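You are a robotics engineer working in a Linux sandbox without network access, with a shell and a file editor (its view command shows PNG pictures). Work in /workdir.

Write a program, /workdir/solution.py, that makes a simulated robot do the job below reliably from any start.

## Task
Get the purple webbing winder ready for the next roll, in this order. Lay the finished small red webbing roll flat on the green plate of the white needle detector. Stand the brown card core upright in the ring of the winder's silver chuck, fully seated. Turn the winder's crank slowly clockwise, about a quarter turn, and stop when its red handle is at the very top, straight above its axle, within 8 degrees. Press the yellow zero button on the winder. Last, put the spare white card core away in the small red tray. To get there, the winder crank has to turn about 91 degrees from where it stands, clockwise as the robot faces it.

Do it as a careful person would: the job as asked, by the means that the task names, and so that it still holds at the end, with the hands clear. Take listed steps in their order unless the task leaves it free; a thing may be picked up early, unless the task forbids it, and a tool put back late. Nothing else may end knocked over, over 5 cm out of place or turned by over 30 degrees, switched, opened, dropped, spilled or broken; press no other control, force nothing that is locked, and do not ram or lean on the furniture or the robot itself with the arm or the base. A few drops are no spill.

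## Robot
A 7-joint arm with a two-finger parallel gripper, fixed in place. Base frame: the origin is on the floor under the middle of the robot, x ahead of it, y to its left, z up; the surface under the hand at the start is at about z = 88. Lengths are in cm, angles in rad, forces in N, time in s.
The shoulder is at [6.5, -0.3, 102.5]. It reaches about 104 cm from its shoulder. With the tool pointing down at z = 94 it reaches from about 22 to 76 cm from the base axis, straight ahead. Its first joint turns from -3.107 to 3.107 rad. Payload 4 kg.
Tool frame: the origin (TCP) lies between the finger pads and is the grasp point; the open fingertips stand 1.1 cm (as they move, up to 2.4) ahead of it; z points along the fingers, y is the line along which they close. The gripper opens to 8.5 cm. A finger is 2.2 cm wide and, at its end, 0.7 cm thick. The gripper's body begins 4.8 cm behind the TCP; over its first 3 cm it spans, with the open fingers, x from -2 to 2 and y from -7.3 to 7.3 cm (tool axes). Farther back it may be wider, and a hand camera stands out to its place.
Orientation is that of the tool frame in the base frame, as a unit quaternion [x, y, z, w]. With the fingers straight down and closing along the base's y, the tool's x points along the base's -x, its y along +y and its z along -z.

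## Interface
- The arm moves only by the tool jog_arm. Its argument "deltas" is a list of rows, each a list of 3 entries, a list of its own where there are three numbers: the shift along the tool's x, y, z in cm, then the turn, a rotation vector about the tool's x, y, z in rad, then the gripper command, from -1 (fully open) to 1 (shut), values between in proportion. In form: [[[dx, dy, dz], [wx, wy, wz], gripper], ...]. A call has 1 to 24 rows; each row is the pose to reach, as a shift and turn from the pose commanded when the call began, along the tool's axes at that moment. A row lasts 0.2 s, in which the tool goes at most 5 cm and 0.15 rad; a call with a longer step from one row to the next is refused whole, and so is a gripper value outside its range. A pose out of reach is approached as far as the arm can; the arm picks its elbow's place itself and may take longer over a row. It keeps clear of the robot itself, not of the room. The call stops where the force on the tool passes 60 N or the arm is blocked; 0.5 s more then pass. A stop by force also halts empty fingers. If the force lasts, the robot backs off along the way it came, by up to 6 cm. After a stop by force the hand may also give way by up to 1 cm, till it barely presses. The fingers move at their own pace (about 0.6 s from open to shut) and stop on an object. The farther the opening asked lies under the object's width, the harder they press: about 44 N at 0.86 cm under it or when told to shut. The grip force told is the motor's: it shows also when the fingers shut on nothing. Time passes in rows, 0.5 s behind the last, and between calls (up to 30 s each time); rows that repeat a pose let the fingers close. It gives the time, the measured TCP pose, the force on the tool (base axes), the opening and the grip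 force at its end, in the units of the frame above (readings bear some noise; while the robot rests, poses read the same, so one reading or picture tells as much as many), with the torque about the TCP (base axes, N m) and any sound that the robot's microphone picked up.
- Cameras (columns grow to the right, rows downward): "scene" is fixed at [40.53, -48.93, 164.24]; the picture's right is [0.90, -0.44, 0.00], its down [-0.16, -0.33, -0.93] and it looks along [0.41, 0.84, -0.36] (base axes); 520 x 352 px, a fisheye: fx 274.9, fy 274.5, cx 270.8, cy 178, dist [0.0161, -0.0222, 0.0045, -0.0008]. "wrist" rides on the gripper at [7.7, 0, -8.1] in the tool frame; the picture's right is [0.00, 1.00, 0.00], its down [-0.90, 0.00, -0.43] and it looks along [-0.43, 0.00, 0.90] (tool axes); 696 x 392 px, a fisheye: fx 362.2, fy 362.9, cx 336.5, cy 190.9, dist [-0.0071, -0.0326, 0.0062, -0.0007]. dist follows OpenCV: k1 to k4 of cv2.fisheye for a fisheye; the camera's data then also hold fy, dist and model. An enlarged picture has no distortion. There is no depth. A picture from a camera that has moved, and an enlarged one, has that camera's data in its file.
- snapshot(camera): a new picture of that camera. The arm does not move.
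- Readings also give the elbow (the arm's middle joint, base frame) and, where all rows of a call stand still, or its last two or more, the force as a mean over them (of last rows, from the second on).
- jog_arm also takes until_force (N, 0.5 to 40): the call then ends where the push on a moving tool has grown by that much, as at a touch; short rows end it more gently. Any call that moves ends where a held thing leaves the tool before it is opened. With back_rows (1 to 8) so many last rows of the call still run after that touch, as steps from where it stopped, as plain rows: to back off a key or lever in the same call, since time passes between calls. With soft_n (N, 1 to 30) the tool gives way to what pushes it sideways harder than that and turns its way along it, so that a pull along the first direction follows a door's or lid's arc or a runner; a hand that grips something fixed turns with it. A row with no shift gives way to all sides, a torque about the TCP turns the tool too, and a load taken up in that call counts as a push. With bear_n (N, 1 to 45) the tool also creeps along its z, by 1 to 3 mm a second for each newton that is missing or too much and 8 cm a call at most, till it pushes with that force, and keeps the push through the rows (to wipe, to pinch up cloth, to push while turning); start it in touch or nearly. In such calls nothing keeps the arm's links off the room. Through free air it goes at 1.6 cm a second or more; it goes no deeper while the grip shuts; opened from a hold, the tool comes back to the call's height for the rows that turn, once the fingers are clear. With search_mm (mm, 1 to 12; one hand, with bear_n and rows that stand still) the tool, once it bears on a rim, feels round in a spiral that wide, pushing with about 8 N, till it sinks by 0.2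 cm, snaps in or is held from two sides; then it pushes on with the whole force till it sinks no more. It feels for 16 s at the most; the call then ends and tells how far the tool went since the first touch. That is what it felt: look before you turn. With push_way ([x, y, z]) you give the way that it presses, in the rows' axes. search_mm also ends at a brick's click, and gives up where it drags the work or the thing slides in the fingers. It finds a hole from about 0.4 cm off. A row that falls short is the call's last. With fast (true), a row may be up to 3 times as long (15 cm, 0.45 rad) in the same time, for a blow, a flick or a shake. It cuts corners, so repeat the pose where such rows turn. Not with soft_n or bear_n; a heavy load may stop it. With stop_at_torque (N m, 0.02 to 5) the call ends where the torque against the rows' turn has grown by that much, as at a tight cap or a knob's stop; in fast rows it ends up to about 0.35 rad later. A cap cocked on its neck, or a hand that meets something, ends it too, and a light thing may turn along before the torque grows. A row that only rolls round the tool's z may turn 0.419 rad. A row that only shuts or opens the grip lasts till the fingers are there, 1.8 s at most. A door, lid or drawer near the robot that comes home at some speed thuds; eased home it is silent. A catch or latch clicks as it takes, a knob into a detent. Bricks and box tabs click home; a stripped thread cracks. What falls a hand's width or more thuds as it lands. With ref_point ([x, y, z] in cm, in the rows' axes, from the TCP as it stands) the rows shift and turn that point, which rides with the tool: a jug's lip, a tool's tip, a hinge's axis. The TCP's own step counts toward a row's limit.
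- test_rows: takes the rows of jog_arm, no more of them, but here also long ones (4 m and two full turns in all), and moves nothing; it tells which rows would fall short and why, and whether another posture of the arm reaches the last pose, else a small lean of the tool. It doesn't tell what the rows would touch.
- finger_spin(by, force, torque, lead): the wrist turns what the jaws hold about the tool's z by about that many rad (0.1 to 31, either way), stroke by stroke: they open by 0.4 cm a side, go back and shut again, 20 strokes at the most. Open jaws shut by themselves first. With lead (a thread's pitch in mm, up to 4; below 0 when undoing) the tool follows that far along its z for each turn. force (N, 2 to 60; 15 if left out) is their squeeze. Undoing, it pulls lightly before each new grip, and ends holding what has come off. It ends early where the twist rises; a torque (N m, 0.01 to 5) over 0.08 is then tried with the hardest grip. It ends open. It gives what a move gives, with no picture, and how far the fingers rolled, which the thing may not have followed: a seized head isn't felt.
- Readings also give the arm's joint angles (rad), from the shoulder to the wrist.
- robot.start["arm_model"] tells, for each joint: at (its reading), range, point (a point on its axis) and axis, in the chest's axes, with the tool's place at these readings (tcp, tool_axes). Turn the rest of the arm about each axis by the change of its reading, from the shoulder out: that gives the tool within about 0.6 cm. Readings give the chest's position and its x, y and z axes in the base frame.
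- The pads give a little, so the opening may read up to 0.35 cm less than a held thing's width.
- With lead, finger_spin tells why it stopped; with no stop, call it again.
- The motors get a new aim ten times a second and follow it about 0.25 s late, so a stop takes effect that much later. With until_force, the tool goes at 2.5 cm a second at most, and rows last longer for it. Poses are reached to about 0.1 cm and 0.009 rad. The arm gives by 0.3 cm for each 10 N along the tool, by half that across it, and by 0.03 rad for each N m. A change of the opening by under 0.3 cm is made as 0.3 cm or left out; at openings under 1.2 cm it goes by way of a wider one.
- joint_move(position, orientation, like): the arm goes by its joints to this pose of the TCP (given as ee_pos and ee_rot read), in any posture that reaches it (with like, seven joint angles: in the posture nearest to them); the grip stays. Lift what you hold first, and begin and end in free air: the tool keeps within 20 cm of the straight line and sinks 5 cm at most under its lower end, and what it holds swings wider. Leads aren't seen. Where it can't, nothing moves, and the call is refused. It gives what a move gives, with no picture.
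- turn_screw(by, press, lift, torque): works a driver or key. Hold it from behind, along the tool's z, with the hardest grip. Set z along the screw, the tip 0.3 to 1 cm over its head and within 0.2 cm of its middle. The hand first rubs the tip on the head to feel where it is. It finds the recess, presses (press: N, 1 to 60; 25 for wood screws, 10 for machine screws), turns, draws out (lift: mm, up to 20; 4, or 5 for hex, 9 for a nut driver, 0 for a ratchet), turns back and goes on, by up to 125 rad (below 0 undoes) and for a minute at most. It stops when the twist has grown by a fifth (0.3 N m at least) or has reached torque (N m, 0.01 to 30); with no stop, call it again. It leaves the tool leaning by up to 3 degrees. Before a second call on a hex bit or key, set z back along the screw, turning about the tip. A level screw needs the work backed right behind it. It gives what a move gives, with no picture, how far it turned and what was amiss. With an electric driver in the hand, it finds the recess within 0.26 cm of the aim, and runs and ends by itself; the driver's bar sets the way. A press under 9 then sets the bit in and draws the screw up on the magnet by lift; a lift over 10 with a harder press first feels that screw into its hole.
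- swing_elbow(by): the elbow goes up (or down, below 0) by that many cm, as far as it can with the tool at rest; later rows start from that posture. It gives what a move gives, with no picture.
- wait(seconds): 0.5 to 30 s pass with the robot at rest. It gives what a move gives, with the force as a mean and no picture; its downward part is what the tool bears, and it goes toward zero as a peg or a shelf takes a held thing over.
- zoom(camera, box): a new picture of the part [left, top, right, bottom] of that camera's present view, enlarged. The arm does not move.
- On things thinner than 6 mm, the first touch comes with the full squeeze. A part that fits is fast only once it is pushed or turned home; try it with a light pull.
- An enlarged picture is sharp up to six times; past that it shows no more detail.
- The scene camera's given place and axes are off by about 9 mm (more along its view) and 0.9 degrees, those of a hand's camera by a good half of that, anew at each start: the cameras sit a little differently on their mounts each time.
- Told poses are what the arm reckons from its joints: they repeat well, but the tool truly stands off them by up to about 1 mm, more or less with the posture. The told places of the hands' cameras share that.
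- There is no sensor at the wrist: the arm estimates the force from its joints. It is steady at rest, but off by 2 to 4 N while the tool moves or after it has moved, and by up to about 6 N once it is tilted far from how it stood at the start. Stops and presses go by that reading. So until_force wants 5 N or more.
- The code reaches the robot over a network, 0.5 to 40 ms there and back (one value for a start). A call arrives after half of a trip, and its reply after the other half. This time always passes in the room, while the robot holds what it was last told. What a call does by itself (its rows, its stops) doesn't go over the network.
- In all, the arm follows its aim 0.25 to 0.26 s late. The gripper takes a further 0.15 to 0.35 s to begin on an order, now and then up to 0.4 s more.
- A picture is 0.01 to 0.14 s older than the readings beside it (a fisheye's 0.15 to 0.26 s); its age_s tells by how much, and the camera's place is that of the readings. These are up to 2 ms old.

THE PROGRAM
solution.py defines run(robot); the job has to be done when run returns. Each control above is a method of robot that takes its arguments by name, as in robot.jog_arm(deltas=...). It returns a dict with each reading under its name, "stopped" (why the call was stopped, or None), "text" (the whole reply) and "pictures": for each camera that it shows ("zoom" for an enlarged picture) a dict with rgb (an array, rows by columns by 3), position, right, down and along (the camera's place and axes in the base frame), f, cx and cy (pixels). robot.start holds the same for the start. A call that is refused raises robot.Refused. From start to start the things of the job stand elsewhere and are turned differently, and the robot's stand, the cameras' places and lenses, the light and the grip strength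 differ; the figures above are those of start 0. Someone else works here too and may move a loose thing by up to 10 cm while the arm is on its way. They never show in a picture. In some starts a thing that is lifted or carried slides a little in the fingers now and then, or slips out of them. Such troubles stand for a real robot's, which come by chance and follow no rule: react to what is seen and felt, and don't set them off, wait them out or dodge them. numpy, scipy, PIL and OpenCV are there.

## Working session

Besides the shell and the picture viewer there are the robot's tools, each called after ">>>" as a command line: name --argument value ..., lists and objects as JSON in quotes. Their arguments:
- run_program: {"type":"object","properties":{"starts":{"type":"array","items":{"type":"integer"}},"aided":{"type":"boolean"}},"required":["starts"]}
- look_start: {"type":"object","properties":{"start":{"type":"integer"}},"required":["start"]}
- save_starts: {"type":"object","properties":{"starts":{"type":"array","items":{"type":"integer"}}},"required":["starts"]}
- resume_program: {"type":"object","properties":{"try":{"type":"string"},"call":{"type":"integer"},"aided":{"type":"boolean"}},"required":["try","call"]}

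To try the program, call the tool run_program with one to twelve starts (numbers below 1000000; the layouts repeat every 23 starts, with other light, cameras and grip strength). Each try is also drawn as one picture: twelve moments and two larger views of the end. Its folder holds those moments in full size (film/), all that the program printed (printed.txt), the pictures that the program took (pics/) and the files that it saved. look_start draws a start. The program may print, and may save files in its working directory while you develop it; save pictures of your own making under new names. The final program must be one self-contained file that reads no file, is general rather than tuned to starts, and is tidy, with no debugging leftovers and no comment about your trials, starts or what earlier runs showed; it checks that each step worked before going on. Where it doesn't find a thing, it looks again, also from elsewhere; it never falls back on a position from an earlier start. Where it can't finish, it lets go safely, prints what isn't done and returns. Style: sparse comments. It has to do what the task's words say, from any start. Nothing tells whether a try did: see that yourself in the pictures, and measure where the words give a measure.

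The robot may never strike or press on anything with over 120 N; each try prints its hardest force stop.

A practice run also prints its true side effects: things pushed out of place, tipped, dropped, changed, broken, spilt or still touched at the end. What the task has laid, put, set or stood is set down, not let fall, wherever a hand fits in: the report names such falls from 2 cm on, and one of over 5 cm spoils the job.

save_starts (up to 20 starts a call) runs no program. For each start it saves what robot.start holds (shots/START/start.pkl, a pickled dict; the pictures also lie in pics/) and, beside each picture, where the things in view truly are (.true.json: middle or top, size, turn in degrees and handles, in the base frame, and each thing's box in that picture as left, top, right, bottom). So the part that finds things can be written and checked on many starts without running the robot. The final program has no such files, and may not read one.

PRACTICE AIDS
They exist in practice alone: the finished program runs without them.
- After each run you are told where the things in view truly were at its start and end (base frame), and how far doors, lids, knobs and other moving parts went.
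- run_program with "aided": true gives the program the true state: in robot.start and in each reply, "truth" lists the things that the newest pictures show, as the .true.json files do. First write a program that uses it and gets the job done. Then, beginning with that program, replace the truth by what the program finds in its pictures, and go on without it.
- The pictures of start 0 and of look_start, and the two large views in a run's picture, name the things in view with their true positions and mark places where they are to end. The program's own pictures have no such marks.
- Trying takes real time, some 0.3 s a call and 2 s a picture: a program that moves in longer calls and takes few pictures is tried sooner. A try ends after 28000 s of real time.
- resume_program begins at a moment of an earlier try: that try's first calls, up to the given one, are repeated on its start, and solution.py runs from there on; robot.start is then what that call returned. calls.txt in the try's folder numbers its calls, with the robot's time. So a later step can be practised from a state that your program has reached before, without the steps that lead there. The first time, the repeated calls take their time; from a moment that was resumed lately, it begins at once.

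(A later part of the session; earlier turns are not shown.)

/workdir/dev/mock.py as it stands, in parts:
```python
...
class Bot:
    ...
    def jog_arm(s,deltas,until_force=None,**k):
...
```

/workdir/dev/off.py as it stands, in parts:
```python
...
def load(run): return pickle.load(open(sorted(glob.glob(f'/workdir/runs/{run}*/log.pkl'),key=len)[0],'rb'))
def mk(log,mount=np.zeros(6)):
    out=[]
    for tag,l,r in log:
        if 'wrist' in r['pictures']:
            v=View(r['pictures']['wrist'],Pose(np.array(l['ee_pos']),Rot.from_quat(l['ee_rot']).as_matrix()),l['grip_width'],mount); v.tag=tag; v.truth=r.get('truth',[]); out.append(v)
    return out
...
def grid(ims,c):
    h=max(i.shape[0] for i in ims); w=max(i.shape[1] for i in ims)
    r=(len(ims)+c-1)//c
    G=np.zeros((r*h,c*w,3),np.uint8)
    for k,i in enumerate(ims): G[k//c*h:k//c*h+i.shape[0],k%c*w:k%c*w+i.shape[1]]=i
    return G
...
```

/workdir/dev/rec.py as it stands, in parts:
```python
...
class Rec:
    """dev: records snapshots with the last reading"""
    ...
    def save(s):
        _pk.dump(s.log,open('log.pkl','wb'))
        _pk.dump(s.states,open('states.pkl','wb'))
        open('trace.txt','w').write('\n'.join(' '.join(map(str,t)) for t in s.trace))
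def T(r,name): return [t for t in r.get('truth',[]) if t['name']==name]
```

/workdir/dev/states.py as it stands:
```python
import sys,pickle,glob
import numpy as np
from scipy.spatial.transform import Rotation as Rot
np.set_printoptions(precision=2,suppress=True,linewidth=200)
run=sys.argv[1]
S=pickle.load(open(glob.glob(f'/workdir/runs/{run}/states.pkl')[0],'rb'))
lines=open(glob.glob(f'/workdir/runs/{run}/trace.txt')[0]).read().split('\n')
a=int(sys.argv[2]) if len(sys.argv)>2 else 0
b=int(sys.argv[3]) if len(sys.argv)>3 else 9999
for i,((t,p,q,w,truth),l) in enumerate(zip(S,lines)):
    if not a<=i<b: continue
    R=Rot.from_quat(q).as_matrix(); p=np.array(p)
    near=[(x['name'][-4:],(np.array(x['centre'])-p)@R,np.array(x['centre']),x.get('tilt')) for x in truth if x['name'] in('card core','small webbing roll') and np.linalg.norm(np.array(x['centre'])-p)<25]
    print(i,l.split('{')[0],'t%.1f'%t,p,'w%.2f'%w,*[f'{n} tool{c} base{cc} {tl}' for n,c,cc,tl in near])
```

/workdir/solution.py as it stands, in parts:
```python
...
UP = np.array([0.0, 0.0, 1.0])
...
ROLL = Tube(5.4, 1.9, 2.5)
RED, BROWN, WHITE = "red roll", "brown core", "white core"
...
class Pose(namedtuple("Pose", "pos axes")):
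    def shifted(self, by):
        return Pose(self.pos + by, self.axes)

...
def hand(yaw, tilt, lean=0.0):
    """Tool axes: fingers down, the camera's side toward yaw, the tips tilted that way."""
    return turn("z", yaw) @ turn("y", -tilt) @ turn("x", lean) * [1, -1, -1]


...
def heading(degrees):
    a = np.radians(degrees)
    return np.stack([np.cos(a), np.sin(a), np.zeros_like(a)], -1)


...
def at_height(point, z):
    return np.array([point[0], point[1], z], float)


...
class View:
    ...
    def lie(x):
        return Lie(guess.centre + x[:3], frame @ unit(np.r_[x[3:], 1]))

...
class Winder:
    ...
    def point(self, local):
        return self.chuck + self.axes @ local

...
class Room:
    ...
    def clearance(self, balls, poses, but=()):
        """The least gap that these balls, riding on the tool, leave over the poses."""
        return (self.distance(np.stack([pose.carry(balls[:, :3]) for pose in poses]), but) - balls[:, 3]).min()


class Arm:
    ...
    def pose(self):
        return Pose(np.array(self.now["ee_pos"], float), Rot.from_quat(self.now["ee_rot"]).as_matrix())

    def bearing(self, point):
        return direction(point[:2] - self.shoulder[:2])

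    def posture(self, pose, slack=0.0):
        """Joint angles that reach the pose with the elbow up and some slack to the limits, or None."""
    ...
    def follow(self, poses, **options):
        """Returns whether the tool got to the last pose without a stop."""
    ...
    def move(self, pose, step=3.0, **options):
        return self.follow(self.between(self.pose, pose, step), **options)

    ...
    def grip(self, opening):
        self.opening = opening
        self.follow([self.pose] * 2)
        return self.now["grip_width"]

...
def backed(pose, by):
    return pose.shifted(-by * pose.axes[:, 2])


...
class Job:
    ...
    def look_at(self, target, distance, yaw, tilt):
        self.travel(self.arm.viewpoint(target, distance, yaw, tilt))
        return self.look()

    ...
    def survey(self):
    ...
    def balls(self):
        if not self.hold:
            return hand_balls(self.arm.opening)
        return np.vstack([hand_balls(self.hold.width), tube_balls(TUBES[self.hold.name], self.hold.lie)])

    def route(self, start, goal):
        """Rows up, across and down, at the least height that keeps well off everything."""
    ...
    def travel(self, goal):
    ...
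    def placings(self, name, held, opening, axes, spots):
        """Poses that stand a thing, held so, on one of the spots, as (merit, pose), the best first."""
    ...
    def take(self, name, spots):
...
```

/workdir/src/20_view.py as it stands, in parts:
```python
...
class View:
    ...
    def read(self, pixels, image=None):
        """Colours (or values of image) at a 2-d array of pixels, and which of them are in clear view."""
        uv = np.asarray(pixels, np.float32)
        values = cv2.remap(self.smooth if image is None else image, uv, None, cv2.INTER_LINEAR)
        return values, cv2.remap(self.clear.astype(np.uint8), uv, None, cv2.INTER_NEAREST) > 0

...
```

```bash
cd /workdir && python dev/states.py 012_start26 15 | awk '{ if ($0 !~ /w8\.|w4\.[45]/) print }' | cut -c1-170 | head -60; python - <<'EOF'
exec(open('dev/off.py').read())
ims=[]
for r in ('012_start23','012_start29','012_start27'):
    V=mk(load(r))
    ims+= [v.rgb[:,:,::-1] for v in V[-3:]]
cv2.imwrite('v/drops.png',grid(ims,3))
EOF
```

```text
15 jog_arm 2  t48.2 [ 49.09  30.18 103.42] w3.88 roll tool[-0.04  3.52  1.52] base[ 50.8  27.1 101.9] 0 core tool[-14.76 -10.79  12.75] base[30.9 32.2 90.7] 0
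16 jog_arm 8  t50.4 [ 47.51  31.62 107.23] w3.88 roll tool[-0.03  3.59  1.54] base[ 49.3  28.5 105.7] 0 core tool[-14.17  -8.86  16.43] base[30.9 32.2 90.7] 0
17 jog_arm 24  t56.1 [ 64.6  -14.31 105.39] w3.85 roll tool[-0.01  3.5   1.9 ] base[ 63.7 -17.7 103.5] 0
18 jog_arm 2  t57.0 [ 65.66 -14.36  99.72] w3.85 roll tool[-0.04  3.57  1.91] base[ 64.7 -17.8  97.8] 0
19 jog_arm 1  t57.7 [ 65.64 -14.39  99.67] w3.85 roll tool[-0.03  3.54  1.96] base[ 64.7 -17.8  97.7] 0
20 jog_arm 1  t58.5 [ 65.6  -14.48  99.64] w3.85 roll tool[-0.1   3.56  1.95] base[ 64.6 -17.9  97.7] 0
21 jog_arm 17  t61.7 [ 65.59 -14.48  97.52] w3.85 roll tool[-0.08  3.56  1.93] base[ 64.6 -17.9  95.6] 0
22 jog_arm 2  t63.0 [ 65.58 -14.48  97.52] w5.80 roll tool[-0.07  3.55  2.03] base[ 64.6 -17.9  95.5] 0
23 jog_arm 3  t64.1 [ 65.61 -14.55 101.52] w5.80 roll tool[-0.12  3.48  6.03] base[ 64.6 -17.9  95.5] 0
24 jog_arm 12  t67.3 [ 58.02 -15.9  108.98] w5.80 roll tool[-3.39 -0.   14.75] base[ 64.6 -17.9  95.5] 0
25 jog_arm 1  t68.0 [ 58.02 -15.92 108.99] w5.80 roll tool[-3.4  -0.02 14.75] base[ 64.6 -17.9  95.5] 0
26 jog_arm 22  t73.0 [ 46.7   24.55 116.26] w5.80
27 jog_arm 1  t73.8 [ 46.7   24.54 116.23] w5.80
28 jog_arm 21  t80.0 [30.45 51.47 99.84] w3.00 core tool[ 0.05 -2.45  9.12] base[28.4 52.7 90.7] 0 core tool[-16.45   9.97   9.22] base[30.9 32.2 90.7] 0
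29 jog_arm 1  t80.7 [30.43 51.49 99.85] w3.00 core tool[ 0.04 -2.4   9.14] base[28.4 52.7 90.7] 0 core tool[-16.47  10.01   9.2 ] base[30.9 32.2 90.7] 0
30 jog_arm 1  t82.1 [30.3  51.49 97.98] w3.00 core tool[ 0.12 -2.2   7.29] base[28.4 52.7 90.7] 0 core tool[-16.35  10.26   7.27] base[30.9 32.2 90.7] 0
31 jog_arm 12  t85.0 [30.38 51.54 93.21] w3.00 core tool[ 0.01 -2.31  2.5 ] base[28.4 52.7 90.7] 0 core tool[-16.47  10.14   2.56] base[30.9 32.2 90.7] 0
32 jog_arm 2  t86.3 [30.39 51.55 93.23] w0.93 core tool[ 0.1  -2.14  2.42] base[28.6 52.7 90.8] 0 core tool[-16.48  10.13   2.58] base[30.9 32.2 90.7] 0
33 jog_arm 9  t88.6 [30.3  51.5  99.97] w0.93 core tool[ 0.05 -2.12  2.46] base[28.5 52.6 97.5] 0 core tool[-16.39  10.16   9.32] base[30.9 32.2 90.7] 0
34 jog_arm 20  t93.2 [ 51.63  24.93 107.5 ] w0.93 core tool[ 0.03 -2.13  2.41] base[ 51.1  27.  105.1] 0
35 jog_arm 1  t94.0 [ 51.64  24.93 107.45] w0.93 core tool[ 0.02 -2.13  2.46] base[ 51.1  27.  105. ] 0
36 jog_arm 1  t94.7 [ 51.39  24.84 107.41] w0.93 core tool[ 0.05 -2.11  2.42] base[ 50.9  26.9 105. ] 0
37 jog_arm 17  t98.3 [ 51.36  24.71 104.58] w0.93 core tool[ 0.1  -2.13  2.38] base[ 50.9  26.8 102.2] 0
38 jog_arm 2  t99.4 [ 51.36  24.71 104.58] w3.00 core tool[ 0.1  -2.13  2.48] base[ 50.9  26.8 102.1] 0
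39 jog_arm 3  t100.5 [ 51.43  24.73 108.59] w3.00 core tool[ 0.03 -2.12  6.49] base[ 50.9  26.8 102.1] 0
40 jog_arm 17  t104.5 [ 38.44  20.55 115.79] w3.00 core tool[-0.24  4.41 19.03] base[ 50.9  26.8 102.1] 0
41 jog_arm 1  t105.2 [ 38.45  20.56 115.77] w3.00 core tool[-0.23  4.41 19.01] base[ 50.9  26.8 102.1] 0
42 jog_arm 15  t111.3 [ 37.32  32.09 115.69] w3.00 core tool[ 0.35 -3.34 19.64] base[ 50.9  26.8 102.1] 0
43 jog_arm 1  t112.0 [ 37.32  32.08 115.71] w3.00 core tool[ 0.33 -3.34 19.65] base[ 50.9  26.8 102.1] 0
47 jog_arm 2  t122.4 [37.83 33.1  97.48] w2.55 core tool[11.27  7.69  6.77] base[ 50.9  26.8 102.1] 0 core tool[-8.54 -4.28  1.9 ] base[30.9 32.2 90.7] 0
48 jog_arm 24  t127.7 [ 37.8   31.34 101.85] w2.55 core tool[12.07  4.5   5.3 ] base[ 51.   26.9 102.1] 0 core tool[-10.94  -0.88   7.23] base[30.9 32.2 90.7] 0
49 jog_arm 24  t133.1 [ 37.84  26.8  103.64] w2.55 core tool[11.45  0.98  6.59] base[ 51.   27.1 102.1] 0 core tool[-11.64   5.62   8.81] base[30.9 32.2 90.7] 0
65 jog_arm 16  t172.7 [ 65.68  26.75 110.56] w0.00 core tool[-15.61  -6.28   2.04] base[ 51.   27.1 102.1] 0
66 jog_arm 1  t173.6 [ 65.73  27.   108.03] w0.00 core tool[-14.65  -6.12  -0.19] base[ 51.   27.1 102.1] 0
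67 jog_arm 10  t176.3 [ 65.74  27.04 107.16] w0.00 core tool[-14.28  -6.14  -1.1 ] base[ 51.   27.1 102.1] 0
68 jog_arm 3  t177.4 [ 65.65  26.98 111.4 ] w0.00 core tool[-15.96  -6.21   2.79] base[ 51.   27.1 102.1] 0
69 jog_arm 22  t184.0 [28.76 32.79 99.94] w3.00 core tool[ 0.21 22.94 -2.27] base[ 51.   27.1 102.1] 0 core tool[-0.06  2.26  9.23] base[30.9 32.2 90.7] 0
70 jog_arm 1  t184.7 [ 28.78  32.76 100.03] w3.00 core tool[ 0.24 22.92 -2.19] base[ 51.   27.1 102.1] 0 core tool[-0.06  2.24  9.32] base[30.9 32.2 90.7] 0
71 jog_arm 1  t185.8 [28.71 32.72 97.97] w3.00 core tool[ 0.32 23.   -4.07] base[ 51.   27.1 102.1] 0 core tool[0.06 2.23 7.28] base[30.9 32.2 90.7] 0
72 jog_arm 12  t188.7 [28.75 32.59 93.21] w3.00 core tool[ 0.44 22.94 -8.83] base[ 51.   27.1 102.1] 0 core tool[0.18 2.17 2.52] base[30.9 32.2 90.7] 0
73 jog_arm 2  t190.2 [28.75 32.59 93.22] w1.00 core tool[ 0.63 22.93 -8.82] base[ 51.   27.1 102.1] 0 core tool[-0.02  2.13  2.43] base[30.8 32.  90.8] 0
74 jog_arm 9  t192.5 [28.71 32.68 99.96] w1.00 core tool[ 0.29 22.97 -2.2 ] base[ 51.   27.1 102.1] 0 core tool[-0.04  2.08  2.46] base[30.7 32.1 97.5] 0
75 jog_arm 24  t198.4 [ 39.05  -3.99 108.26] w1.00 core tool[-0.02  2.08  2.46] base[ 38.5  -6.  105.8] 0
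76 jog_arm 3  t199.5 [ 39.04  -4.05 101.03] w1.00 core tool[-0.01  2.13  2.42] base[38.5 -6.1 98.6] 1
77 jog_arm 1  t200.2 [ 39.04  -4.04 101.08] w1.00 core tool[-0.01  2.14  2.47] base[38.5 -6.1 98.6] 1
78 jog_arm 1  t201.2 [ 38.97  -3.96 101.09] w1.00 core tool[-0.03  2.11  2.49] base[38.4 -6.  98.6] 0
79 jog_arm 24  t206.6 [39.   -4.02 93.63] w1.00 core tool[-0.06  2.08  2.42] base[38.4 -6.  91.2] 0
80 jog_arm 2  t207.9 [39.   -4.02 93.63] w3.00 core tool[-0.06  2.08  2.52] base[38.4 -6.  91.1] 0
81 jog_arm 3  t209.0 [38.94 -4.04 97.66] w3.00 core tool[-0.02  2.06  6.55] base[38.4 -6.  91.1] 0
82 jog_arm 12  t212.0 [ 34.76  -5.42 107.11] w3.00 core tool[-4.8  -0.17 15.71] base[38.4 -6.  91.1] 0
83 jog_arm 1  t212.7 [ 34.77  -5.42 107.09] w3.00 core tool[-4.8  -0.17 15.69] base[38.4 -6.  91.1] 0
```

View /workdir/v/drops.png

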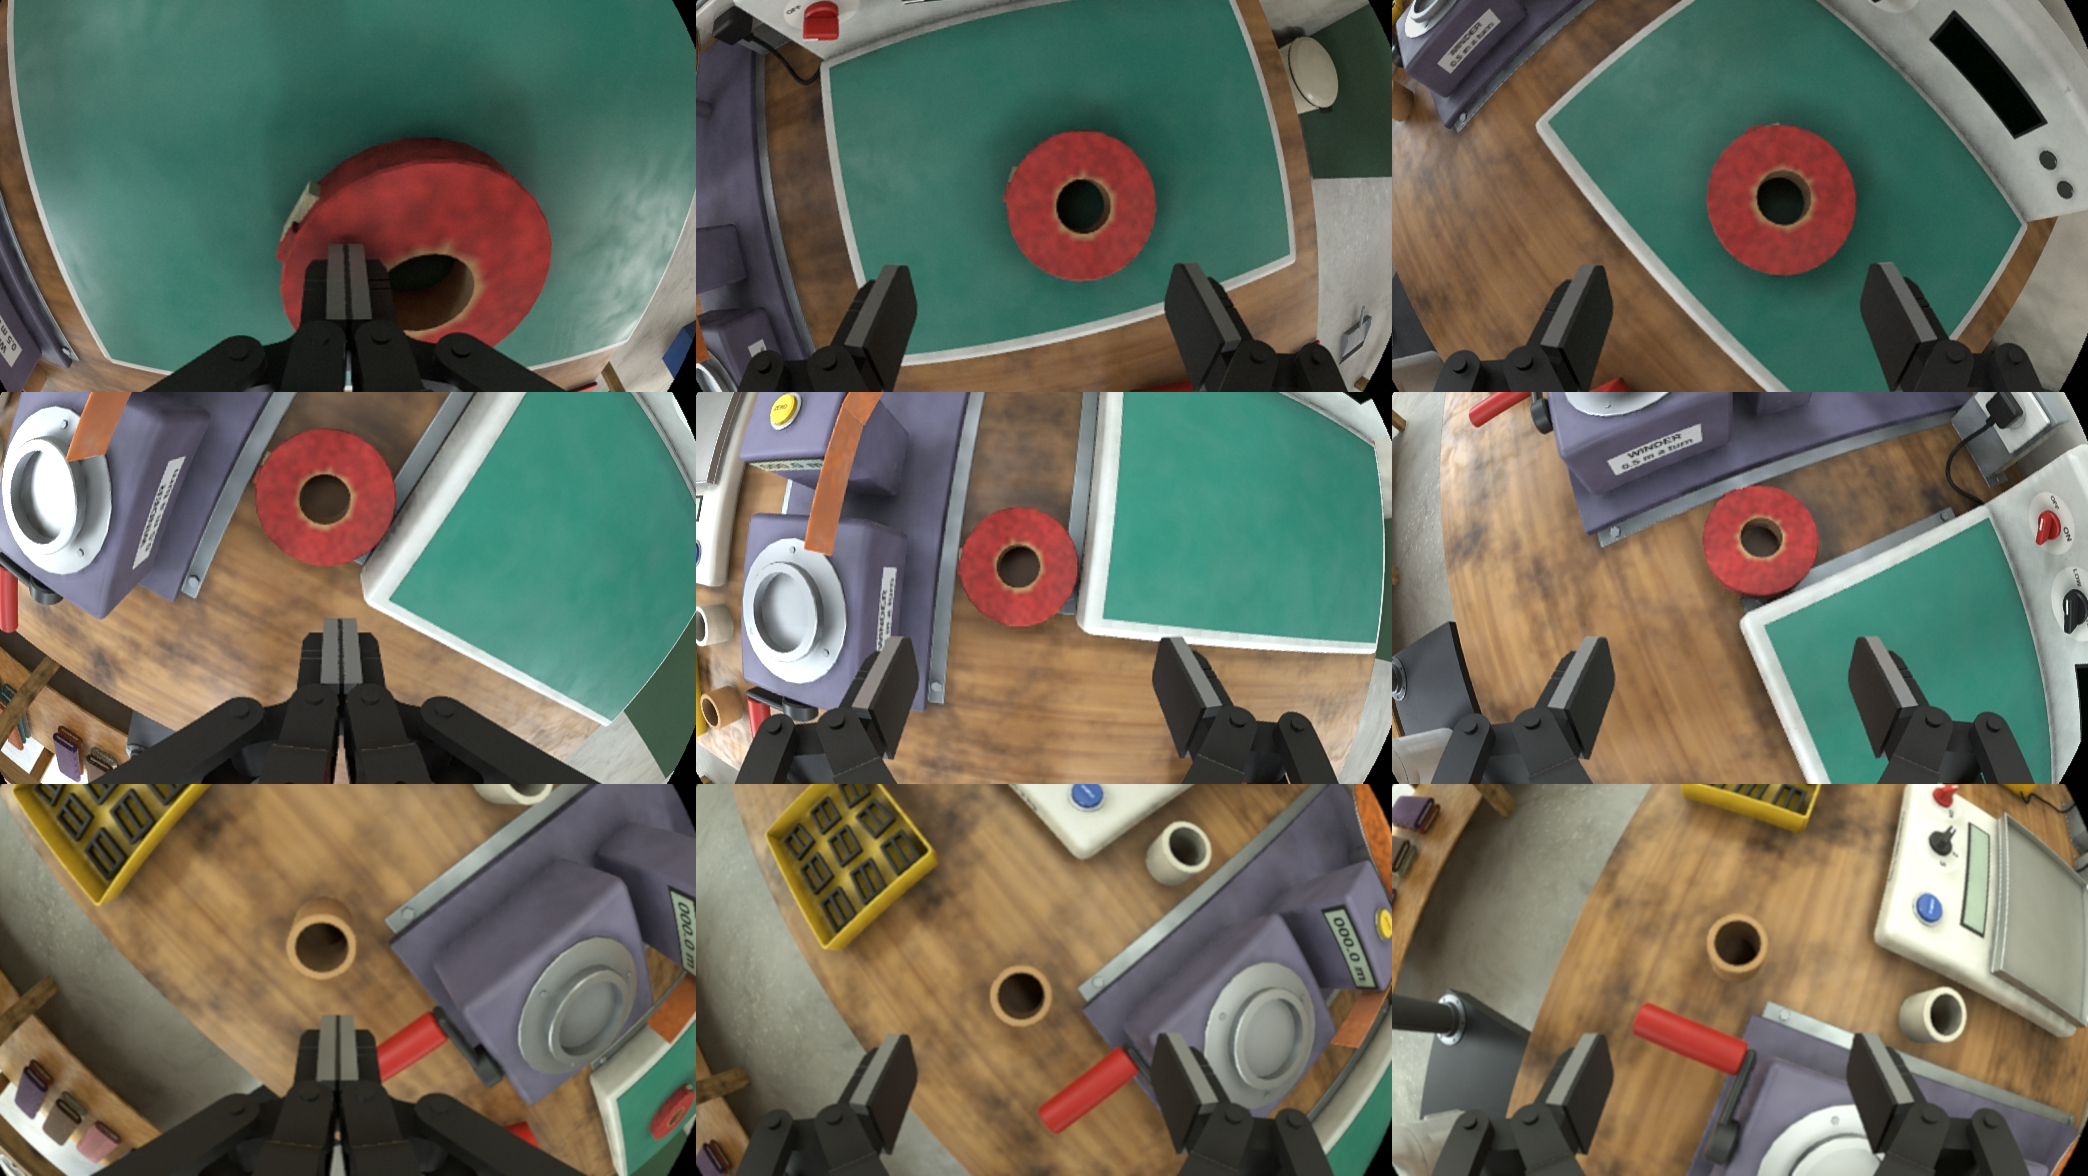

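```bash
cd /workdir && cat > dev/main2.py <<'EOF'
def dev_drop(job, goal, frac, keep=4):
    arm=job.arm
    rows=job.route(arm.pose,goal)
    z=max(r.pos[2] for r in rows)
    top=[i for i,r in enumerate(rows) if r.pos[2]>z-0.1]
    k=int(top[0]+frac*(top[-1]-top[0]))
    if k>14: arm.follow(rows[:k-10]); rows=rows[k-10:]; k=10
    rows=rows[:k+keep]
    pos,axes=arm.pose
    g=lambda o: float(np.clip(1-2*o/8.5,-1,1))
    d=[[(axes.T@(p-pos)).tolist(),Rot.from_matrix(axes.T@r).as_rotvec().tolist(),g(0) if i<k-2 else g(job.hold.opening)] for i,(p,r) in enumerate(rows)]
    arm.now=arm.robot.jog_arm(deltas=d); arm.opening=job.hold.opening; job.hold=None
def dev_views(job,name,near):
    job.arm.opening=0
    job.arm.robot.tag=name
    for st in ((near,30,0,30),(near,30,-60,45),(near,30,60,45),(near,30,0,60)):
        try: job.look_at(*st)
        except Failed as e: print(e)
    job.arm.robot.tag=''
def run(robot):
    robot=Rec(robot); job=Job(robot); arm=job.arm
    np.set_printoptions(precision=2,suppress=True)
    rng=np.random.default_rng(int(robot.start['pictures']['wrist']['rgb'].sum()))
    try:
        job.survey()
        middle, yaw, size = job.plate
        spots = [middle + ROLL.height / 2 * UP - k * heading(yaw) for k in (2, 4, 6)]
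        job.take(RED,spots)
        goal=job.placings(RED,job.hold.lie,job.hold.opening,arm.pose.axes,spots)[0][1].shifted(2.5*UP)
        f=rng.choice([0.08,0.15,0.22,0.5,0.55,0.6]); print('frac',f)
        dev_drop(job,goal,f,3)
        dev_views(job,RED,at_height(arm.pose.pos,91))
        # lay the brown core on its side
        job.take(BROWN,[job.winder.seat])
        for _ in range(300):
            p=job.winder.point([rng.uniform(-24,-14),rng.uniform(-30,30),5.0]); ax=hand(arm.bearing(p)+rng.uniform(-80,80),68)
            goal=Pose(p-ax@job.hold.lie.centre,ax)
            if arm.posture(goal,1) and job.room.clearance(job.balls(),[goal])>0.8:
                try: job.travel(goal); break
                except NoWay: pass
        arm.grip(3.2); arm.move(backed(arm.pose,6),1.5); job.hold=None
        dev_views(job,BROWN,at_height(p,91))
        job.take(WHITE,[job.tray[0]+3.1*UP])
        p=job.winder.point([rng.uniform(-12,5),rng.uniform(-10,10),20])
        job.travel(Pose(p,hand(arm.bearing(p),15)))
        arm.grip(3.2); job.hold=None
        dev_views(job,WHITE,at_height(p,94))
    except Failed as e:
        print('FAILED',e)
    finally: robot.save()
EOF
cat src/*.py dev/rec.py dev/main2.py > solution.py
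```

```text
(no output)
```

>>> run_program --starts '[1,2,3,4,5,6,7,9]' --aided true

```text
start 1: the program ran to its end; ended at 159 s after 81 calls; force stops 0; side effects: webbing was dropped, not set down; webbing doesn't lie flat; small webbing roll was let fall 17 cm into its place; picture: runs/013_start1/film.png
truly, at the start (base frame, cm): small webbing roll middle [60.8, 22.0, 101.8], turned 179.0 degrees; needle detector plate top [76.8, -23.0, 94.3], turned -90.0 degrees; card core middle [33.2, 39.5, 90.7], turned -131.0 degrees; winder chuck top [60.8, 22.0, 99.4], turned -1.0 degrees; winder crank middle [49.1, 26.0, 97.4], turned to 88.9 degrees (shut 0.0, open 360.0); webbing winder zero button middle [75.8, 22.0, 104.5], slid to -0.0 (shut 0.0, open 0.4); card core middle [54.4, 40.8, 90.7], turned -68.0 degrees; red tray middle [43.8, -22.5, 90.7], turned -113.0 degrees; winder chuck middle [60.8, 22.0, 99.5], turned to 88.9 degrees (shut 0.0, open 360.0)
truly, at the end (base frame, cm): small webbing roll middle [65.7, 7.1, 90.0], turned -177.0 degrees; needle detector plate top [76.8, -23.0, 94.3], turned -90.0 degrees; card core middle [44.5, 13.2, 90.7], turned 159.0 degrees; winder chuck top [60.8, 22.0, 99.4], turned 24.0 degrees; winder crank middle [49.1, 25.7, 99.1], turned to 113.7 degrees (shut 0.0, open 360.0); webbing winder zero button middle [75.8, 22.0, 104.5], slid to -0.0 (shut 0.0, open 0.4); card core middle [56.0, 18.6, 102.6], turned -109.0 degrees; red tray middle [43.8, -22.5, 90.7], turned -113.0 degrees; winder chuck middle [60.8, 22.0, 99.5], turned to 113.7 degrees (shut 0.0, open 360.0); counting scale sample button middle [63.8, 47.5, 92.9], slid to -0.0 (shut 0.0, open 0.4)
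truly, parts that move: winder crank turns from 0 (shut) to 360 (open) degrees: 88.9 at the start, 88.8 to 113.7 on the way, 113.7 at the end; webbing winder zero button slides from 0 (shut) to 4 (open) mm: -0 at the start, -0 to -0 on the way, -0 at the end; winder chuck turns from 0 (shut) to 360 (open) degrees: 88.9 at the start, 88.8 to 113.7 on the way, 113.7 at the end; counting scale sample button slides from 0 (shut) to 4 (open) mm: -0 at the start, -0 to -0 on the way, -0 at the end; sample size dial turns from 0 (shut) to 140 (open) degrees: 0 at the start, 0 to 0 on the way, 0 at the end; detector gain dial turns from 0 (shut) to 140 (open) degrees: 0 at the start, 0 to 0 on the way, 0 at the end; needle detector power switch turns from 0 (shut) to 90 (open) degrees: 0 at the start, 0 to 0 on the way, 0 at the end; supply platter turns from 0 (shut) to 360 (open) degrees: -0 at the start, -0 to -0 on the way, -0 at the end
frac 0.55

start 2: the program ran to its end; ended at 156 s after 80 calls; force stops 0; side effects: core on the floor; webbing was dropped, not set down; core was dropped, not set down; small webbing roll was let fall 5 cm into its place; picture: runs/013_start2/film.png
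truly, at the start (base frame, cm): small webbing roll middle [55.8, 32.0, 101.8], turned 179.0 degrees; needle detector plate top [71.8, -13.0, 94.3], turned -90.0 degrees; card core middle [47.6, 53.9, 90.7], turned 170.0 degrees; winder crank middle [44.1, 36.0, 97.4], turned to 88.9 degrees (shut 0.0, open 360.0); webbing winder zero button middle [70.8, 32.0, 104.5], slid to -0.0 (shut 0.0, open 0.4); card core middle [28.5, 48.0, 90.7], turned -151.0 degrees; red tray middle [35.3, 6.0, 90.7], turned -60.0 degrees; winder chuck middle [55.8, 32.0, 99.5], turned to 88.9 degrees (shut 0.0, open 360.0)
truly, at the end (base frame, cm): small webbing roll middle [56.2, 30.7, 101.8], turned 174.0 degrees; needle detector plate top [71.8, -13.0, 94.3], turned -90.0 degrees; winder crank middle [44.1, 36.0, 97.4], turned to 88.4 degrees (shut 0.0, open 360.0); webbing winder zero button middle [70.8, 32.0, 104.5], slid to -0.0 (shut 0.0, open 0.4); card core middle [55.3, 30.2, 105.8], turned 160.0 degrees; red tray middle [35.3, 6.0, 90.7], turned -60.0 degrees; winder chuck middle [55.8, 32.0, 99.5], turned to 88.4 degrees (shut 0.0, open 360.0); counting scale sample button middle [58.8, 57.5, 92.9], slid to -0.0 (shut 0.0, open 0.4)
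truly, parts that move: winder crank turns from 0 (shut) to 360 (open) degrees: 88.9 at the start, 88.4 to 88.9 on the way, 88.4 at the end; webbing winder zero button slides from 0 (shut) to 4 (open) mm: -0 at the start, -0 to -0 on the way, -0 at the end; winder chuck turns from 0 (shut) to 360 (open) degrees: 88.9 at the start, 88.4 to 88.9 on the way, 88.4 at the end; winder chuck turns from 0 (shut) to 360 (open) degrees: 88.9 at the start, 88.4 to 88.9 on the way, 88.4 at the end; counting scale sample button slides from 0 (shut) to 4 (open) mm: -0 at the start, -0 to -0 on the way, -0 at the end; detector gain dial turns from 0 (shut) to 140 (open) degrees: 0 at the start, 0 to 0 on the way, 0 at the end; needle detector power switch turns from 0 (shut) to 90 (open) degrees: 0 at the start, 0 to 0 on the way, 0 at the end; sample size dial turns from 0 (shut) to 140 (open) degrees: 0 at the start, 0 to 0 on the way, 0 at the end
frac 0.22

start 3: the program ran to its end; ended at 160 s after 81 calls; force stops 0; side effects: webbing was dropped, not set down; webbing doesn't lie flat; small webbing roll was let fall 18 cm into its place; card core was let fall 4 cm into its place; picture: runs/013_start3/film.png
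truly, at the start (base frame, cm): small webbing roll middle [50.8, 27.0, 101.8], turned 179.0 degrees; needle detector plate top [66.8, -18.0, 94.3], turned -90.0 degrees; card core middle [28.4, 52.7, 90.7], turned 38.0 degrees; winder chuck top [50.8, 27.0, 99.4], turned -1.0 degrees; winder crank middle [39.1, 31.0, 97.4], turned to 88.9 degrees (shut 0.0, open 360.0); webbing winder zero button middle [65.8, 27.0, 104.5], slid to -0.0 (shut 0.0, open 0.4); card core middle [30.9, 32.2, 90.7], turned 166.0 degrees; red tray middle [38.4, -6.2, 90.7], turned -131.0 degrees; winder chuck middle [50.8, 27.0, 99.5], turned to 88.9 degrees (shut 0.0, open 360.0)
truly, at the end (base frame, cm): small webbing roll middle [59.2, 13.6, 90.2], turned 160.0 degrees; needle detector plate top [66.8, -18.0, 94.3], turned -90.0 degrees; card core middle [20.7, 51.2, 90.6], turned -75.0 degrees; winder chuck top [50.8, 27.0, 99.4], turned -1.0 degrees; winder crank middle [39.1, 31.0, 97.4], turned to 88.8 degrees (shut 0.0, open 360.0); webbing winder zero button middle [65.8, 27.0, 104.5], slid to -0.0 (shut 0.0, open 0.4); card core middle [44.3, 29.6, 102.0], turned 176.0 degrees; red tray middle [38.4, -6.2, 90.7], turned -131.0 degrees; winder chuck middle [50.8, 27.0, 99.5], turned to 88.8 degrees (shut 0.0, open 360.0); counting scale sample button middle [53.8, 52.5, 92.9], slid to -0.0 (shut 0.0, open 0.4); strap slider middle [36.4, 61.2, 88.8], turned -93.0 degrees; strap slider middle [31.8, 61.2, 88.8], turned -97.0 degrees
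truly, parts that move: winder crank turns from 0 (shut) to 360 (open) degrees: 88.9 at the start, 88.8 to 88.9 on the way, 88.8 at the end; webbing winder zero button slides from 0 (shut) to 4 (open) mm: -0 at the start, -0 to -0 on the way, -0 at the end; winder chuck turns from 0 (shut) to 360 (open) degrees: 88.9 at the start, 88.8 to 88.9 on the way, 88.8 at the end; counting scale sample button slides from 0 (shut) to 4 (open) mm: -0 at the start, -0 to -0 on the way, -0 at the end; detector gain dial turns from 0 (shut) to 140 (open) degrees: 0 at the start, 0 to 0 on the way, 0 at the end; needle detector power switch turns from 0 (shut) to 90 (open) degrees: 0 at the start, 0 to 0 on the way, 0 at the end; sample size dial turns from 0 (shut) to 140 (open) degrees: 0 at the start, 0 to 0 on the way, 0 at the end; supply platter turns from 0 (shut) to 360 (open) degrees: -0 at the start, -0 to -0 on the way, -0 at the end
frac 0.5

start 4: the program ran to its end; ended at 159 s after 80 calls; force stops 0; side effects: webbing was dropped, not set down; small webbing roll was let fall 19 cm into its place; picture: runs/013_start4/film.png
truly, at the start (base frame, cm): small webbing roll middle [50.8, 27.0, 101.8], turned 179.0 degrees; needle detector plate top [66.8, -18.0, 94.3], turned -90.0 degrees; card core middle [34.9, 46.8, 90.7], turned 138.0 degrees; winder chuck top [50.8, 27.0, 99.4], turned -1.0 degrees; winder crank middle [39.1, 31.0, 97.4], turned to 88.9 degrees (shut 0.0, open 360.0); webbing winder zero button middle [65.8, 27.0, 104.5], slid to -0.0 (shut 0.0, open 0.4); card core middle [58.0, 42.8, 90.7], turned 51.0 degrees; red tray middle [32.6, -1.3, 90.7], turned -124.0 degrees; winder chuck middle [50.8, 27.0, 99.5],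 turned to 88.9 degrees (shut 0.0, open 360.0)
truly, at the end (base frame, cm): small webbing roll middle [61.5, 10.3, 89.5], turned 159.0 degrees; needle detector plate top [66.8, -18.0, 94.3], turned -90.0 degrees; card core middle [31.4, 48.1, 90.6], turned 113.0 degrees; winder chuck top [50.8, 27.0, 99.4], turned -1.0 degrees; winder crank middle [39.1, 31.0, 97.4], turned to 88.8 degrees (shut 0.0, open 360.0); webbing winder zero button middle [65.8, 27.0, 104.5], slid to -0.0 (shut 0.0, open 0.4); card core middle [55.6, 30.2, 102.6], turned 40.0 degrees; red tray middle [32.6, -1.3, 90.7], turned -124.0 degrees; winder chuck middle [50.8, 27.0, 99.5], turned to 88.8 degrees (shut 0.0, open 360.0); counting scale sample button middle [53.8, 52.5, 92.9], slid to -0.0 (shut 0.0, open 0.4); strap slider middle [36.4, 61.2, 88.8], turned -93.0 degrees; sample size dial middle [54.0, 61.0, 93.6], turned to 0.0 degrees (shut 0.0, open 140.0); strap slider middle [31.8, 61.2, 88.8], turned -97.0 degrees
truly, parts that move: winder crank turns from 0 (shut) to 360 (open) degrees: 88.9 at the start, 88.8 to 88.9 on the way, 88.8 at the end; webbing winder zero button slides from 0 (shut) to 4 (open) mm: -0 at the start, -0 to -0 on the way, -0 at the end; winder chuck turns from 0 (shut) to 360 (open) degrees: 88.9 at the start, 88.8 to 88.9 on the way, 88.8 at the end; counting scale sample button slides from 0 (shut) to 4 (open) mm: -0 at the start, -0 to -0 on the way, -0 at the end; detector gain dial turns from 0 (shut) to 140 (open) degrees: 0 at the start, 0 to 0 on the way, 0 at the end; needle detector power switch turns from 0 (shut) to 90 (open) degrees: 0 at the start, 0 to 0 on the way, 0 at the end; sample size dial turns from 0 (shut) to 140 (open) degrees: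 0 at the start, 0 to 0 on the way, 0 at the end; supply platter turns from 0 (shut) to 360 (open) degrees: -0 at the start, -0 to -0 on the way, -0 at the end
frac 0.55

start 5: the program ran to its end; ended at 166 s after 91 calls; force stops 0; side effects: webbing was dropped, not set down; webbing doesn't lie flat; small webbing roll was let fall 17 cm into its place; card core was let fall 2 cm into its place; picture: runs/013_start5/film.png
truly, at the start (base frame, cm): small webbing roll middle [55.8, 22.0, 101.8], turned 179.0 degrees; needle detector plate top [71.8, -23.0, 94.3], turned -90.0 degrees; card core middle [37.6, 43.3, 90.7], turned -36.0 degrees; winder chuck top [55.8, 22.0, 99.4], turned -1.0 degrees; winder crank middle [44.1, 26.0, 97.4], turned to 88.9 degrees (shut 0.0, open 360.0); webbing winder zero button middle [70.8, 22.0, 104.5], slid to -0.0 (shut 0.0, open 0.4); card core middle [40.3, 30.1, 90.7], turned -96.0 degrees; red tray middle [47.0, -11.3, 90.7], turned -177.0 degrees
truly, at the end (base frame, cm): small webbing roll middle [61.6, 6.6, 90.0], turned 163.0 degrees; needle detector plate top [71.8, -23.0, 94.3], turned -90.0 degrees; card core middle [46.0, 41.5, 90.7], turned -25.0 degrees; winder chuck top [55.8, 22.0, 99.4], turned -1.0 degrees; winder crank middle [44.1, 26.0, 97.4], turned to 88.8 degrees (shut 0.0, open 360.0); webbing winder zero button middle [70.8, 22.0, 104.5], slid to -0.0 (shut 0.0, open 0.4); card core middle [57.8, 23.8, 103.3], turned -1.0 degrees; red tray middle [47.0, -11.3, 90.7], turned -177.0 degrees; winder chuck middle [55.8, 22.0, 99.5], turned to 88.8 degrees (shut 0.0, open 360.0); counting scale sample button middle [58.8, 47.5, 92.9], slid to -0.0 (shut 0.0,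 open 0.4); strap slider middle [41.4, 56.2, 88.8], turned -93.0 degrees; sample size dial middle [59.0, 56.0, 93.6], turned to 0.0 degrees (shut 0.0, open 140.0); strap slider middle [36.8, 56.2, 88.8], turned -97.0 degrees; strap slider middle [32.2, 56.2, 88.8], turned -92.0 degrees
truly, parts that move: winder crank turns from 0 (shut) to 360 (open) degrees: 88.9 at the start, 88.8 to 88.9 on the way, 88.8 at the end; webbing winder zero button slides from 0 (shut) to 4 (open) mm: -0 at the start, -0 to -0 on the way, -0 at the end; winder chuck turns from 0 (shut) to 360 (open) degrees: 88.9 at the start, 88.8 to 88.9 on the way, 88.8 at the end; counting scale sample button slides from 0 (shut) to 4 (open) mm: -0 at the start, -0 to -0 on the way, -0 at the end; sample size dial turns from 0 (shut) to 140 (open) degrees: 0 at the start, 0 to 0 on the way, 0 at the end; detector gain dial turns from 0 (shut) to 140 (open) degrees: 0 at the start, 0 to 0 on the way, 0 at the end; needle detector power switch turns from 0 (shut) to 90 (open) degrees: 0 at the start, 0 to 0 on the way, 0 at the end; supply platter turns from 0 (shut) to 360 (open) degrees: -0 at the start, -0 to -0 on the way, -0 at the end
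frac 0.5

start 6: the program crashed; ended at 106 s after 56 calls; force stops 0; side effects: core is still touched; webbing was dropped, not set down; small webbing roll was let fall 18 cm into its place; picture: runs/013_start6/film.png
truly, at the start (base frame, cm): small webbing roll middle [60.8, 27.0, 101.8], turned 179.0 degrees; needle detector plate top [76.8, -18.0, 94.3], turned -90.0 degrees; card core middle [43.0, 48.3, 90.7], turned -27.0 degrees; winder chuck top [60.8, 27.0, 99.4], turned -1.0 degrees; winder crank middle [49.1, 31.0, 97.4], turned to 88.9 degrees (shut 0.0, open 360.0); card core middle [54.7, 49.4, 90.7], turned 30.0 degrees; red tray middle [36.7, -18.6, 90.7], turned -161.0 degrees
truly, at the end (base frame, cm): small webbing roll middle [66.8, 8.9, 89.5], turned 180.0 degrees; needle detector plate top [76.8, -18.0, 94.3], turned -90.0 degrees; card core middle [37.4, 23.0, 125.9], turned -100.0 degrees; winder chuck top [60.8, 27.0, 99.4], turned -1.0 degrees; winder crank middle [49.1, 31.0, 97.4], turned to 88.9 degrees (shut 0.0, open 360.0); webbing winder zero button middle [75.8, 27.0, 104.5], slid to -0.0 (shut 0.0, open 0.4); card core middle [54.7, 49.4, 90.7], turned 30.0 degrees; red tray middle [36.7, -18.6, 90.7], turned -161.0 degrees; winder chuck middle [60.8, 27.0, 99.5], turned to 88.9 degrees (shut 0.0, open 360.0)
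truly, parts that move: winder crank turns from 0 (shut) to 360 (open) degrees: 88.9 at the start, 88.9 to 88.9 on the way, 88.9 at the end; winder chuck turns from 0 (shut) to 360 (open) degrees: 88.9 at the start, 88.9 to 88.9 on the way, 88.9 at the end; webbing winder zero button slides from 0 (shut) to 4 (open) mm: -0 at the start, -0 to -0 on the way, -0 at the end; counting scale sample button slides from 0 (shut) to 4 (open) mm: -0 at the start, -0 to -0 on the way, -0 at the end; detector gain dial turns from 0 (shut) to 140 (open) degrees: 0 at the start, 0 to 0 on the way, 0 at the end; needle detector power switch turns from 0 (shut) to 90 (open) degrees: 0 at the start, 0 to 0 on the way, 0 at the end; sample size dial turns from 0 (shut) to 140 (open) degrees: 0 at the start, 0 to 0 on the way, 0 at the end; supply platter turns from 0 (shut) to 360 (open) degrees: -0 at the start, -0 to -0 on the way, -0 at the end
frac 0.6
Traceback (most recent call last):
  File "solution.py", line 1247, in run
    dev_views(job,BROWN,at_height(p,91))
    ~~~~~~~~~^^^^^^^^^^^^^^^^^^^^^^^^^^^
  File "solution.py", line 1222, in dev_views
    try: job.look_at(*st)
         ~~~~~~~~~~~^^^^^
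  File "solution.py", line 829, in look_at
    self.travel(self.arm.viewpoint(target, distance, yaw, tilt))
    ~~~~~~~~~~~^^^^^^^^^^^^^^^^^^^^^^^^^^^^^^^^^^^^^^^^^^^^^^^^^
  File "solution.py", line 965, in travel
    arrived = arm.follow(self.route(arm.pose, goal) if self.room else arm.between(arm.pose, goal))
  File "solution.py", line 749, in follow
    self.now = self.robot.jog_arm(deltas=rows, **options)
               ~~~~~~~~~~~~~~~~~~^^^^^^^^^^^^^^^^^^^^^^^^
  File "solution.py", line 1191, in g
    r=f(**k)
Refused: row 1 steps farther than a row can; nothing moved

start 7: the program ran to its end; ended at 151 s after 80 calls; force stops 0; side effects: core tipped; core was dropped, not set down; core was dropped, not set down; card core was let fall 13 cm into its place; picture: runs/013_start7/film.png
truly, at the start (base frame, cm): small webbing roll middle [50.8, 27.0, 101.8], turned 179.0 degrees; needle detector plate top [66.8, -18.0, 94.3], turned -90.0 degrees; card core middle [35.8, 23.4, 90.7], turned 30.0 degrees; winder chuck top [50.8, 27.0, 99.4], turned -1.0 degrees; winder crank middle [39.1, 31.0, 97.4], turned to 88.9 degrees (shut 0.0, open 360.0); webbing winder zero button middle [65.8, 27.0, 104.5], slid to -0.0 (shut 0.0, open 0.4); card core middle [25.2, 52.5, 90.7], turned -107.0 degrees; red tray middle [33.7, -10.3, 90.7], turned -109.0 degrees; winder chuck middle [50.8, 27.0, 99.5], turned to 88.9 degrees (shut 0.0, open 360.0)
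truly, at the end (base frame, cm): small webbing roll middle [48.5, 29.3, 101.8], turned 176.0 degrees; needle detector plate top [66.8, -18.0, 94.3], turned -90.0 degrees; card core middle [24.3, 33.6, 90.7], turned -11.0 degrees; winder chuck top [50.8, 27.0, 99.4], turned -1.0 degrees; winder crank middle [39.1, 31.0, 97.4], turned to 88.7 degrees (shut 0.0, open 360.0); webbing winder zero button middle [65.8, 27.0, 104.5], slid to -0.0 (shut 0.0, open 0.4); card core middle [36.1, 32.4, 90.6], turned -80.0 degrees; red tray middle [33.7, -10.3, 90.7], turned -109.0 degrees; winder chuck middle [50.8, 27.0, 99.5], turned to 88.7 degrees (shut 0.0, open 360.0); counting scale sample button middle [53.8, 52.5, 92.9], slid to -0.0 (shut 0.0, open 0.4); strap slider middle [36.4, 61.2, 88.8], turned -93.0 degrees; strap slider middle [31.8, 61.2, 88.8], turned -97.0 degrees; strap slider middle [27.2, 61.2, 88.8], turned -92.0 degrees
truly, parts that move: winder crank turns from 0 (shut) to 360 (open) degrees: 88.9 at the start, 88.7 to 88.9 on the way, 88.7 at the end; webbing winder zero button slides from 0 (shut) to 4 (open) mm: -0 at the start, -0 to -0 on the way, -0 at the end; winder chuck turns from 0 (shut) to 360 (open) degrees: 88.9 at the start, 88.7 to 88.9 on the way, 88.7 at the end; counting scale sample button slides from 0 (shut) to 4 (open) mm: -0 at the start, -0 to -0 on the way, -0 at the end; detector gain dial turns from 0 (shut) to 140 (open) degrees: 0 at the start, 0 to 0 on the way, 0 at the end; needle detector power switch turns from 0 (shut) to 90 (open) degrees: 0 at the start, 0 to 0 on the way, 0 at the end; sample size dial turns from 0 (shut) to 140 (open) degrees: 0 at the start, 0 to 0 on the way, 0 at the end; supply platter turns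 from 0 (shut) to 360 (open) degrees: -0 at the start, -0 to -0 on the way, -0 at the end
frac 0.08

start 9: the program ran to its end; ended at 109 s after 67 calls; force stops 0; side effects: webbing doesn't lie flat; picture: runs/013_start9/film.png
truly, at the start (base frame, cm): small webbing roll middle [60.8, 32.0, 101.8], turned 179.0 degrees; needle detector plate top [76.8, -13.0, 94.3], turned -90.0 degrees; card core middle [41.4, 36.4, 90.7], turned -134.0 degrees; winder chuck top [60.8, 32.0, 99.4], turned -1.0 degrees; winder crank middle [49.1, 36.0, 97.4], turned to 88.9 degrees (shut 0.0, open 360.0); webbing winder zero button middle [75.8, 32.0, 104.5], slid to -0.0 (shut 0.0, open 0.4); card core middle [42.6, 56.6, 90.7], turned -131.0 degrees; red tray middle [37.3, -6.6, 90.7], turned -33.0 degrees
truly, at the end (base frame, cm): small webbing roll middle [50.0, 34.4, 100.3], turned -177.0 degrees; needle detector plate top [76.8, -13.0, 94.3], turned -90.0 degrees; card core middle [41.4, 36.4, 90.7], turned -134.0 degrees; winder chuck top [60.8, 32.0, 99.4], turned -4.0 degrees; winder crank middle [49.1, 36.0, 97.2], turned to 86.2 degrees (shut 0.0, open 360.0); webbing winder zero button middle [75.8, 32.0, 104.5], slid to -0.0 (shut 0.0, open 0.4); card core middle [42.6, 56.6, 90.7], turned -131.0 degrees; red tray middle [37.3, -6.6, 90.7], turned -33.0 degrees; winder chuck middle [60.8, 32.0, 99.5], turned to 86.2 degrees (shut 0.0, open 360.0); strap slider middle [37.2, 66.2, 88.8], turned -92.0 degrees; strap slider middle [41.8, 66.2, 88.8], turned -97.0 degrees; counting scale sample button middle [63.8, 57.5, 92.9], slid to -0.0 (shut 0.0, open 0.4); strap slider middle [46.4, 66.2, 88.8], turned -93.0 degrees; strap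 slider middle [37.2, 72.0, 88.8], turned -89.0 degrees; strap slider middle [41.8, 72.0, 88.8], turned -94.0 degrees; parts bin middle [41.8, 72.0, 89.7], turned -90.0 degrees
truly, parts that move: winder crank turns from 0 (shut) to 360 (open) degrees: 88.9 at the start, 86.2 to 88.9 on the way, 86.2 at the end; webbing winder zero button slides from 0 (shut) to 4 (open) mm: -0 at the start, -0 to -0 on the way, -0 at the end; winder chuck turns from 0 (shut) to 360 (open) degrees: 88.9 at the start, 86.2 to 88.9 on the way, 86.2 at the end; counting scale sample button slides from 0 (shut) to 4 (open) mm: -0 at the start, -0 to -0 on the way, -0 at the end; detector gain dial turns from 0 (shut) to 140 (open) degrees: 0 at the start, 0 to 0 on the way, 0 at the end; needle detector power switch turns from 0 (shut) to 90 (open) degrees: 0 at the start, 0 to 0 on the way, 0 at the end; sample size dial turns from 0 (shut) to 140 (open) degrees: 0 at the start, 0 to 0 on the way, 0 at the end; supply platter turns from 0 (shut) to 360 (open) degrees: -0 at the start, -0 to -0 on the way, -0 at the end
frac 0.15
FAILED the brown core does not stay in its place
```

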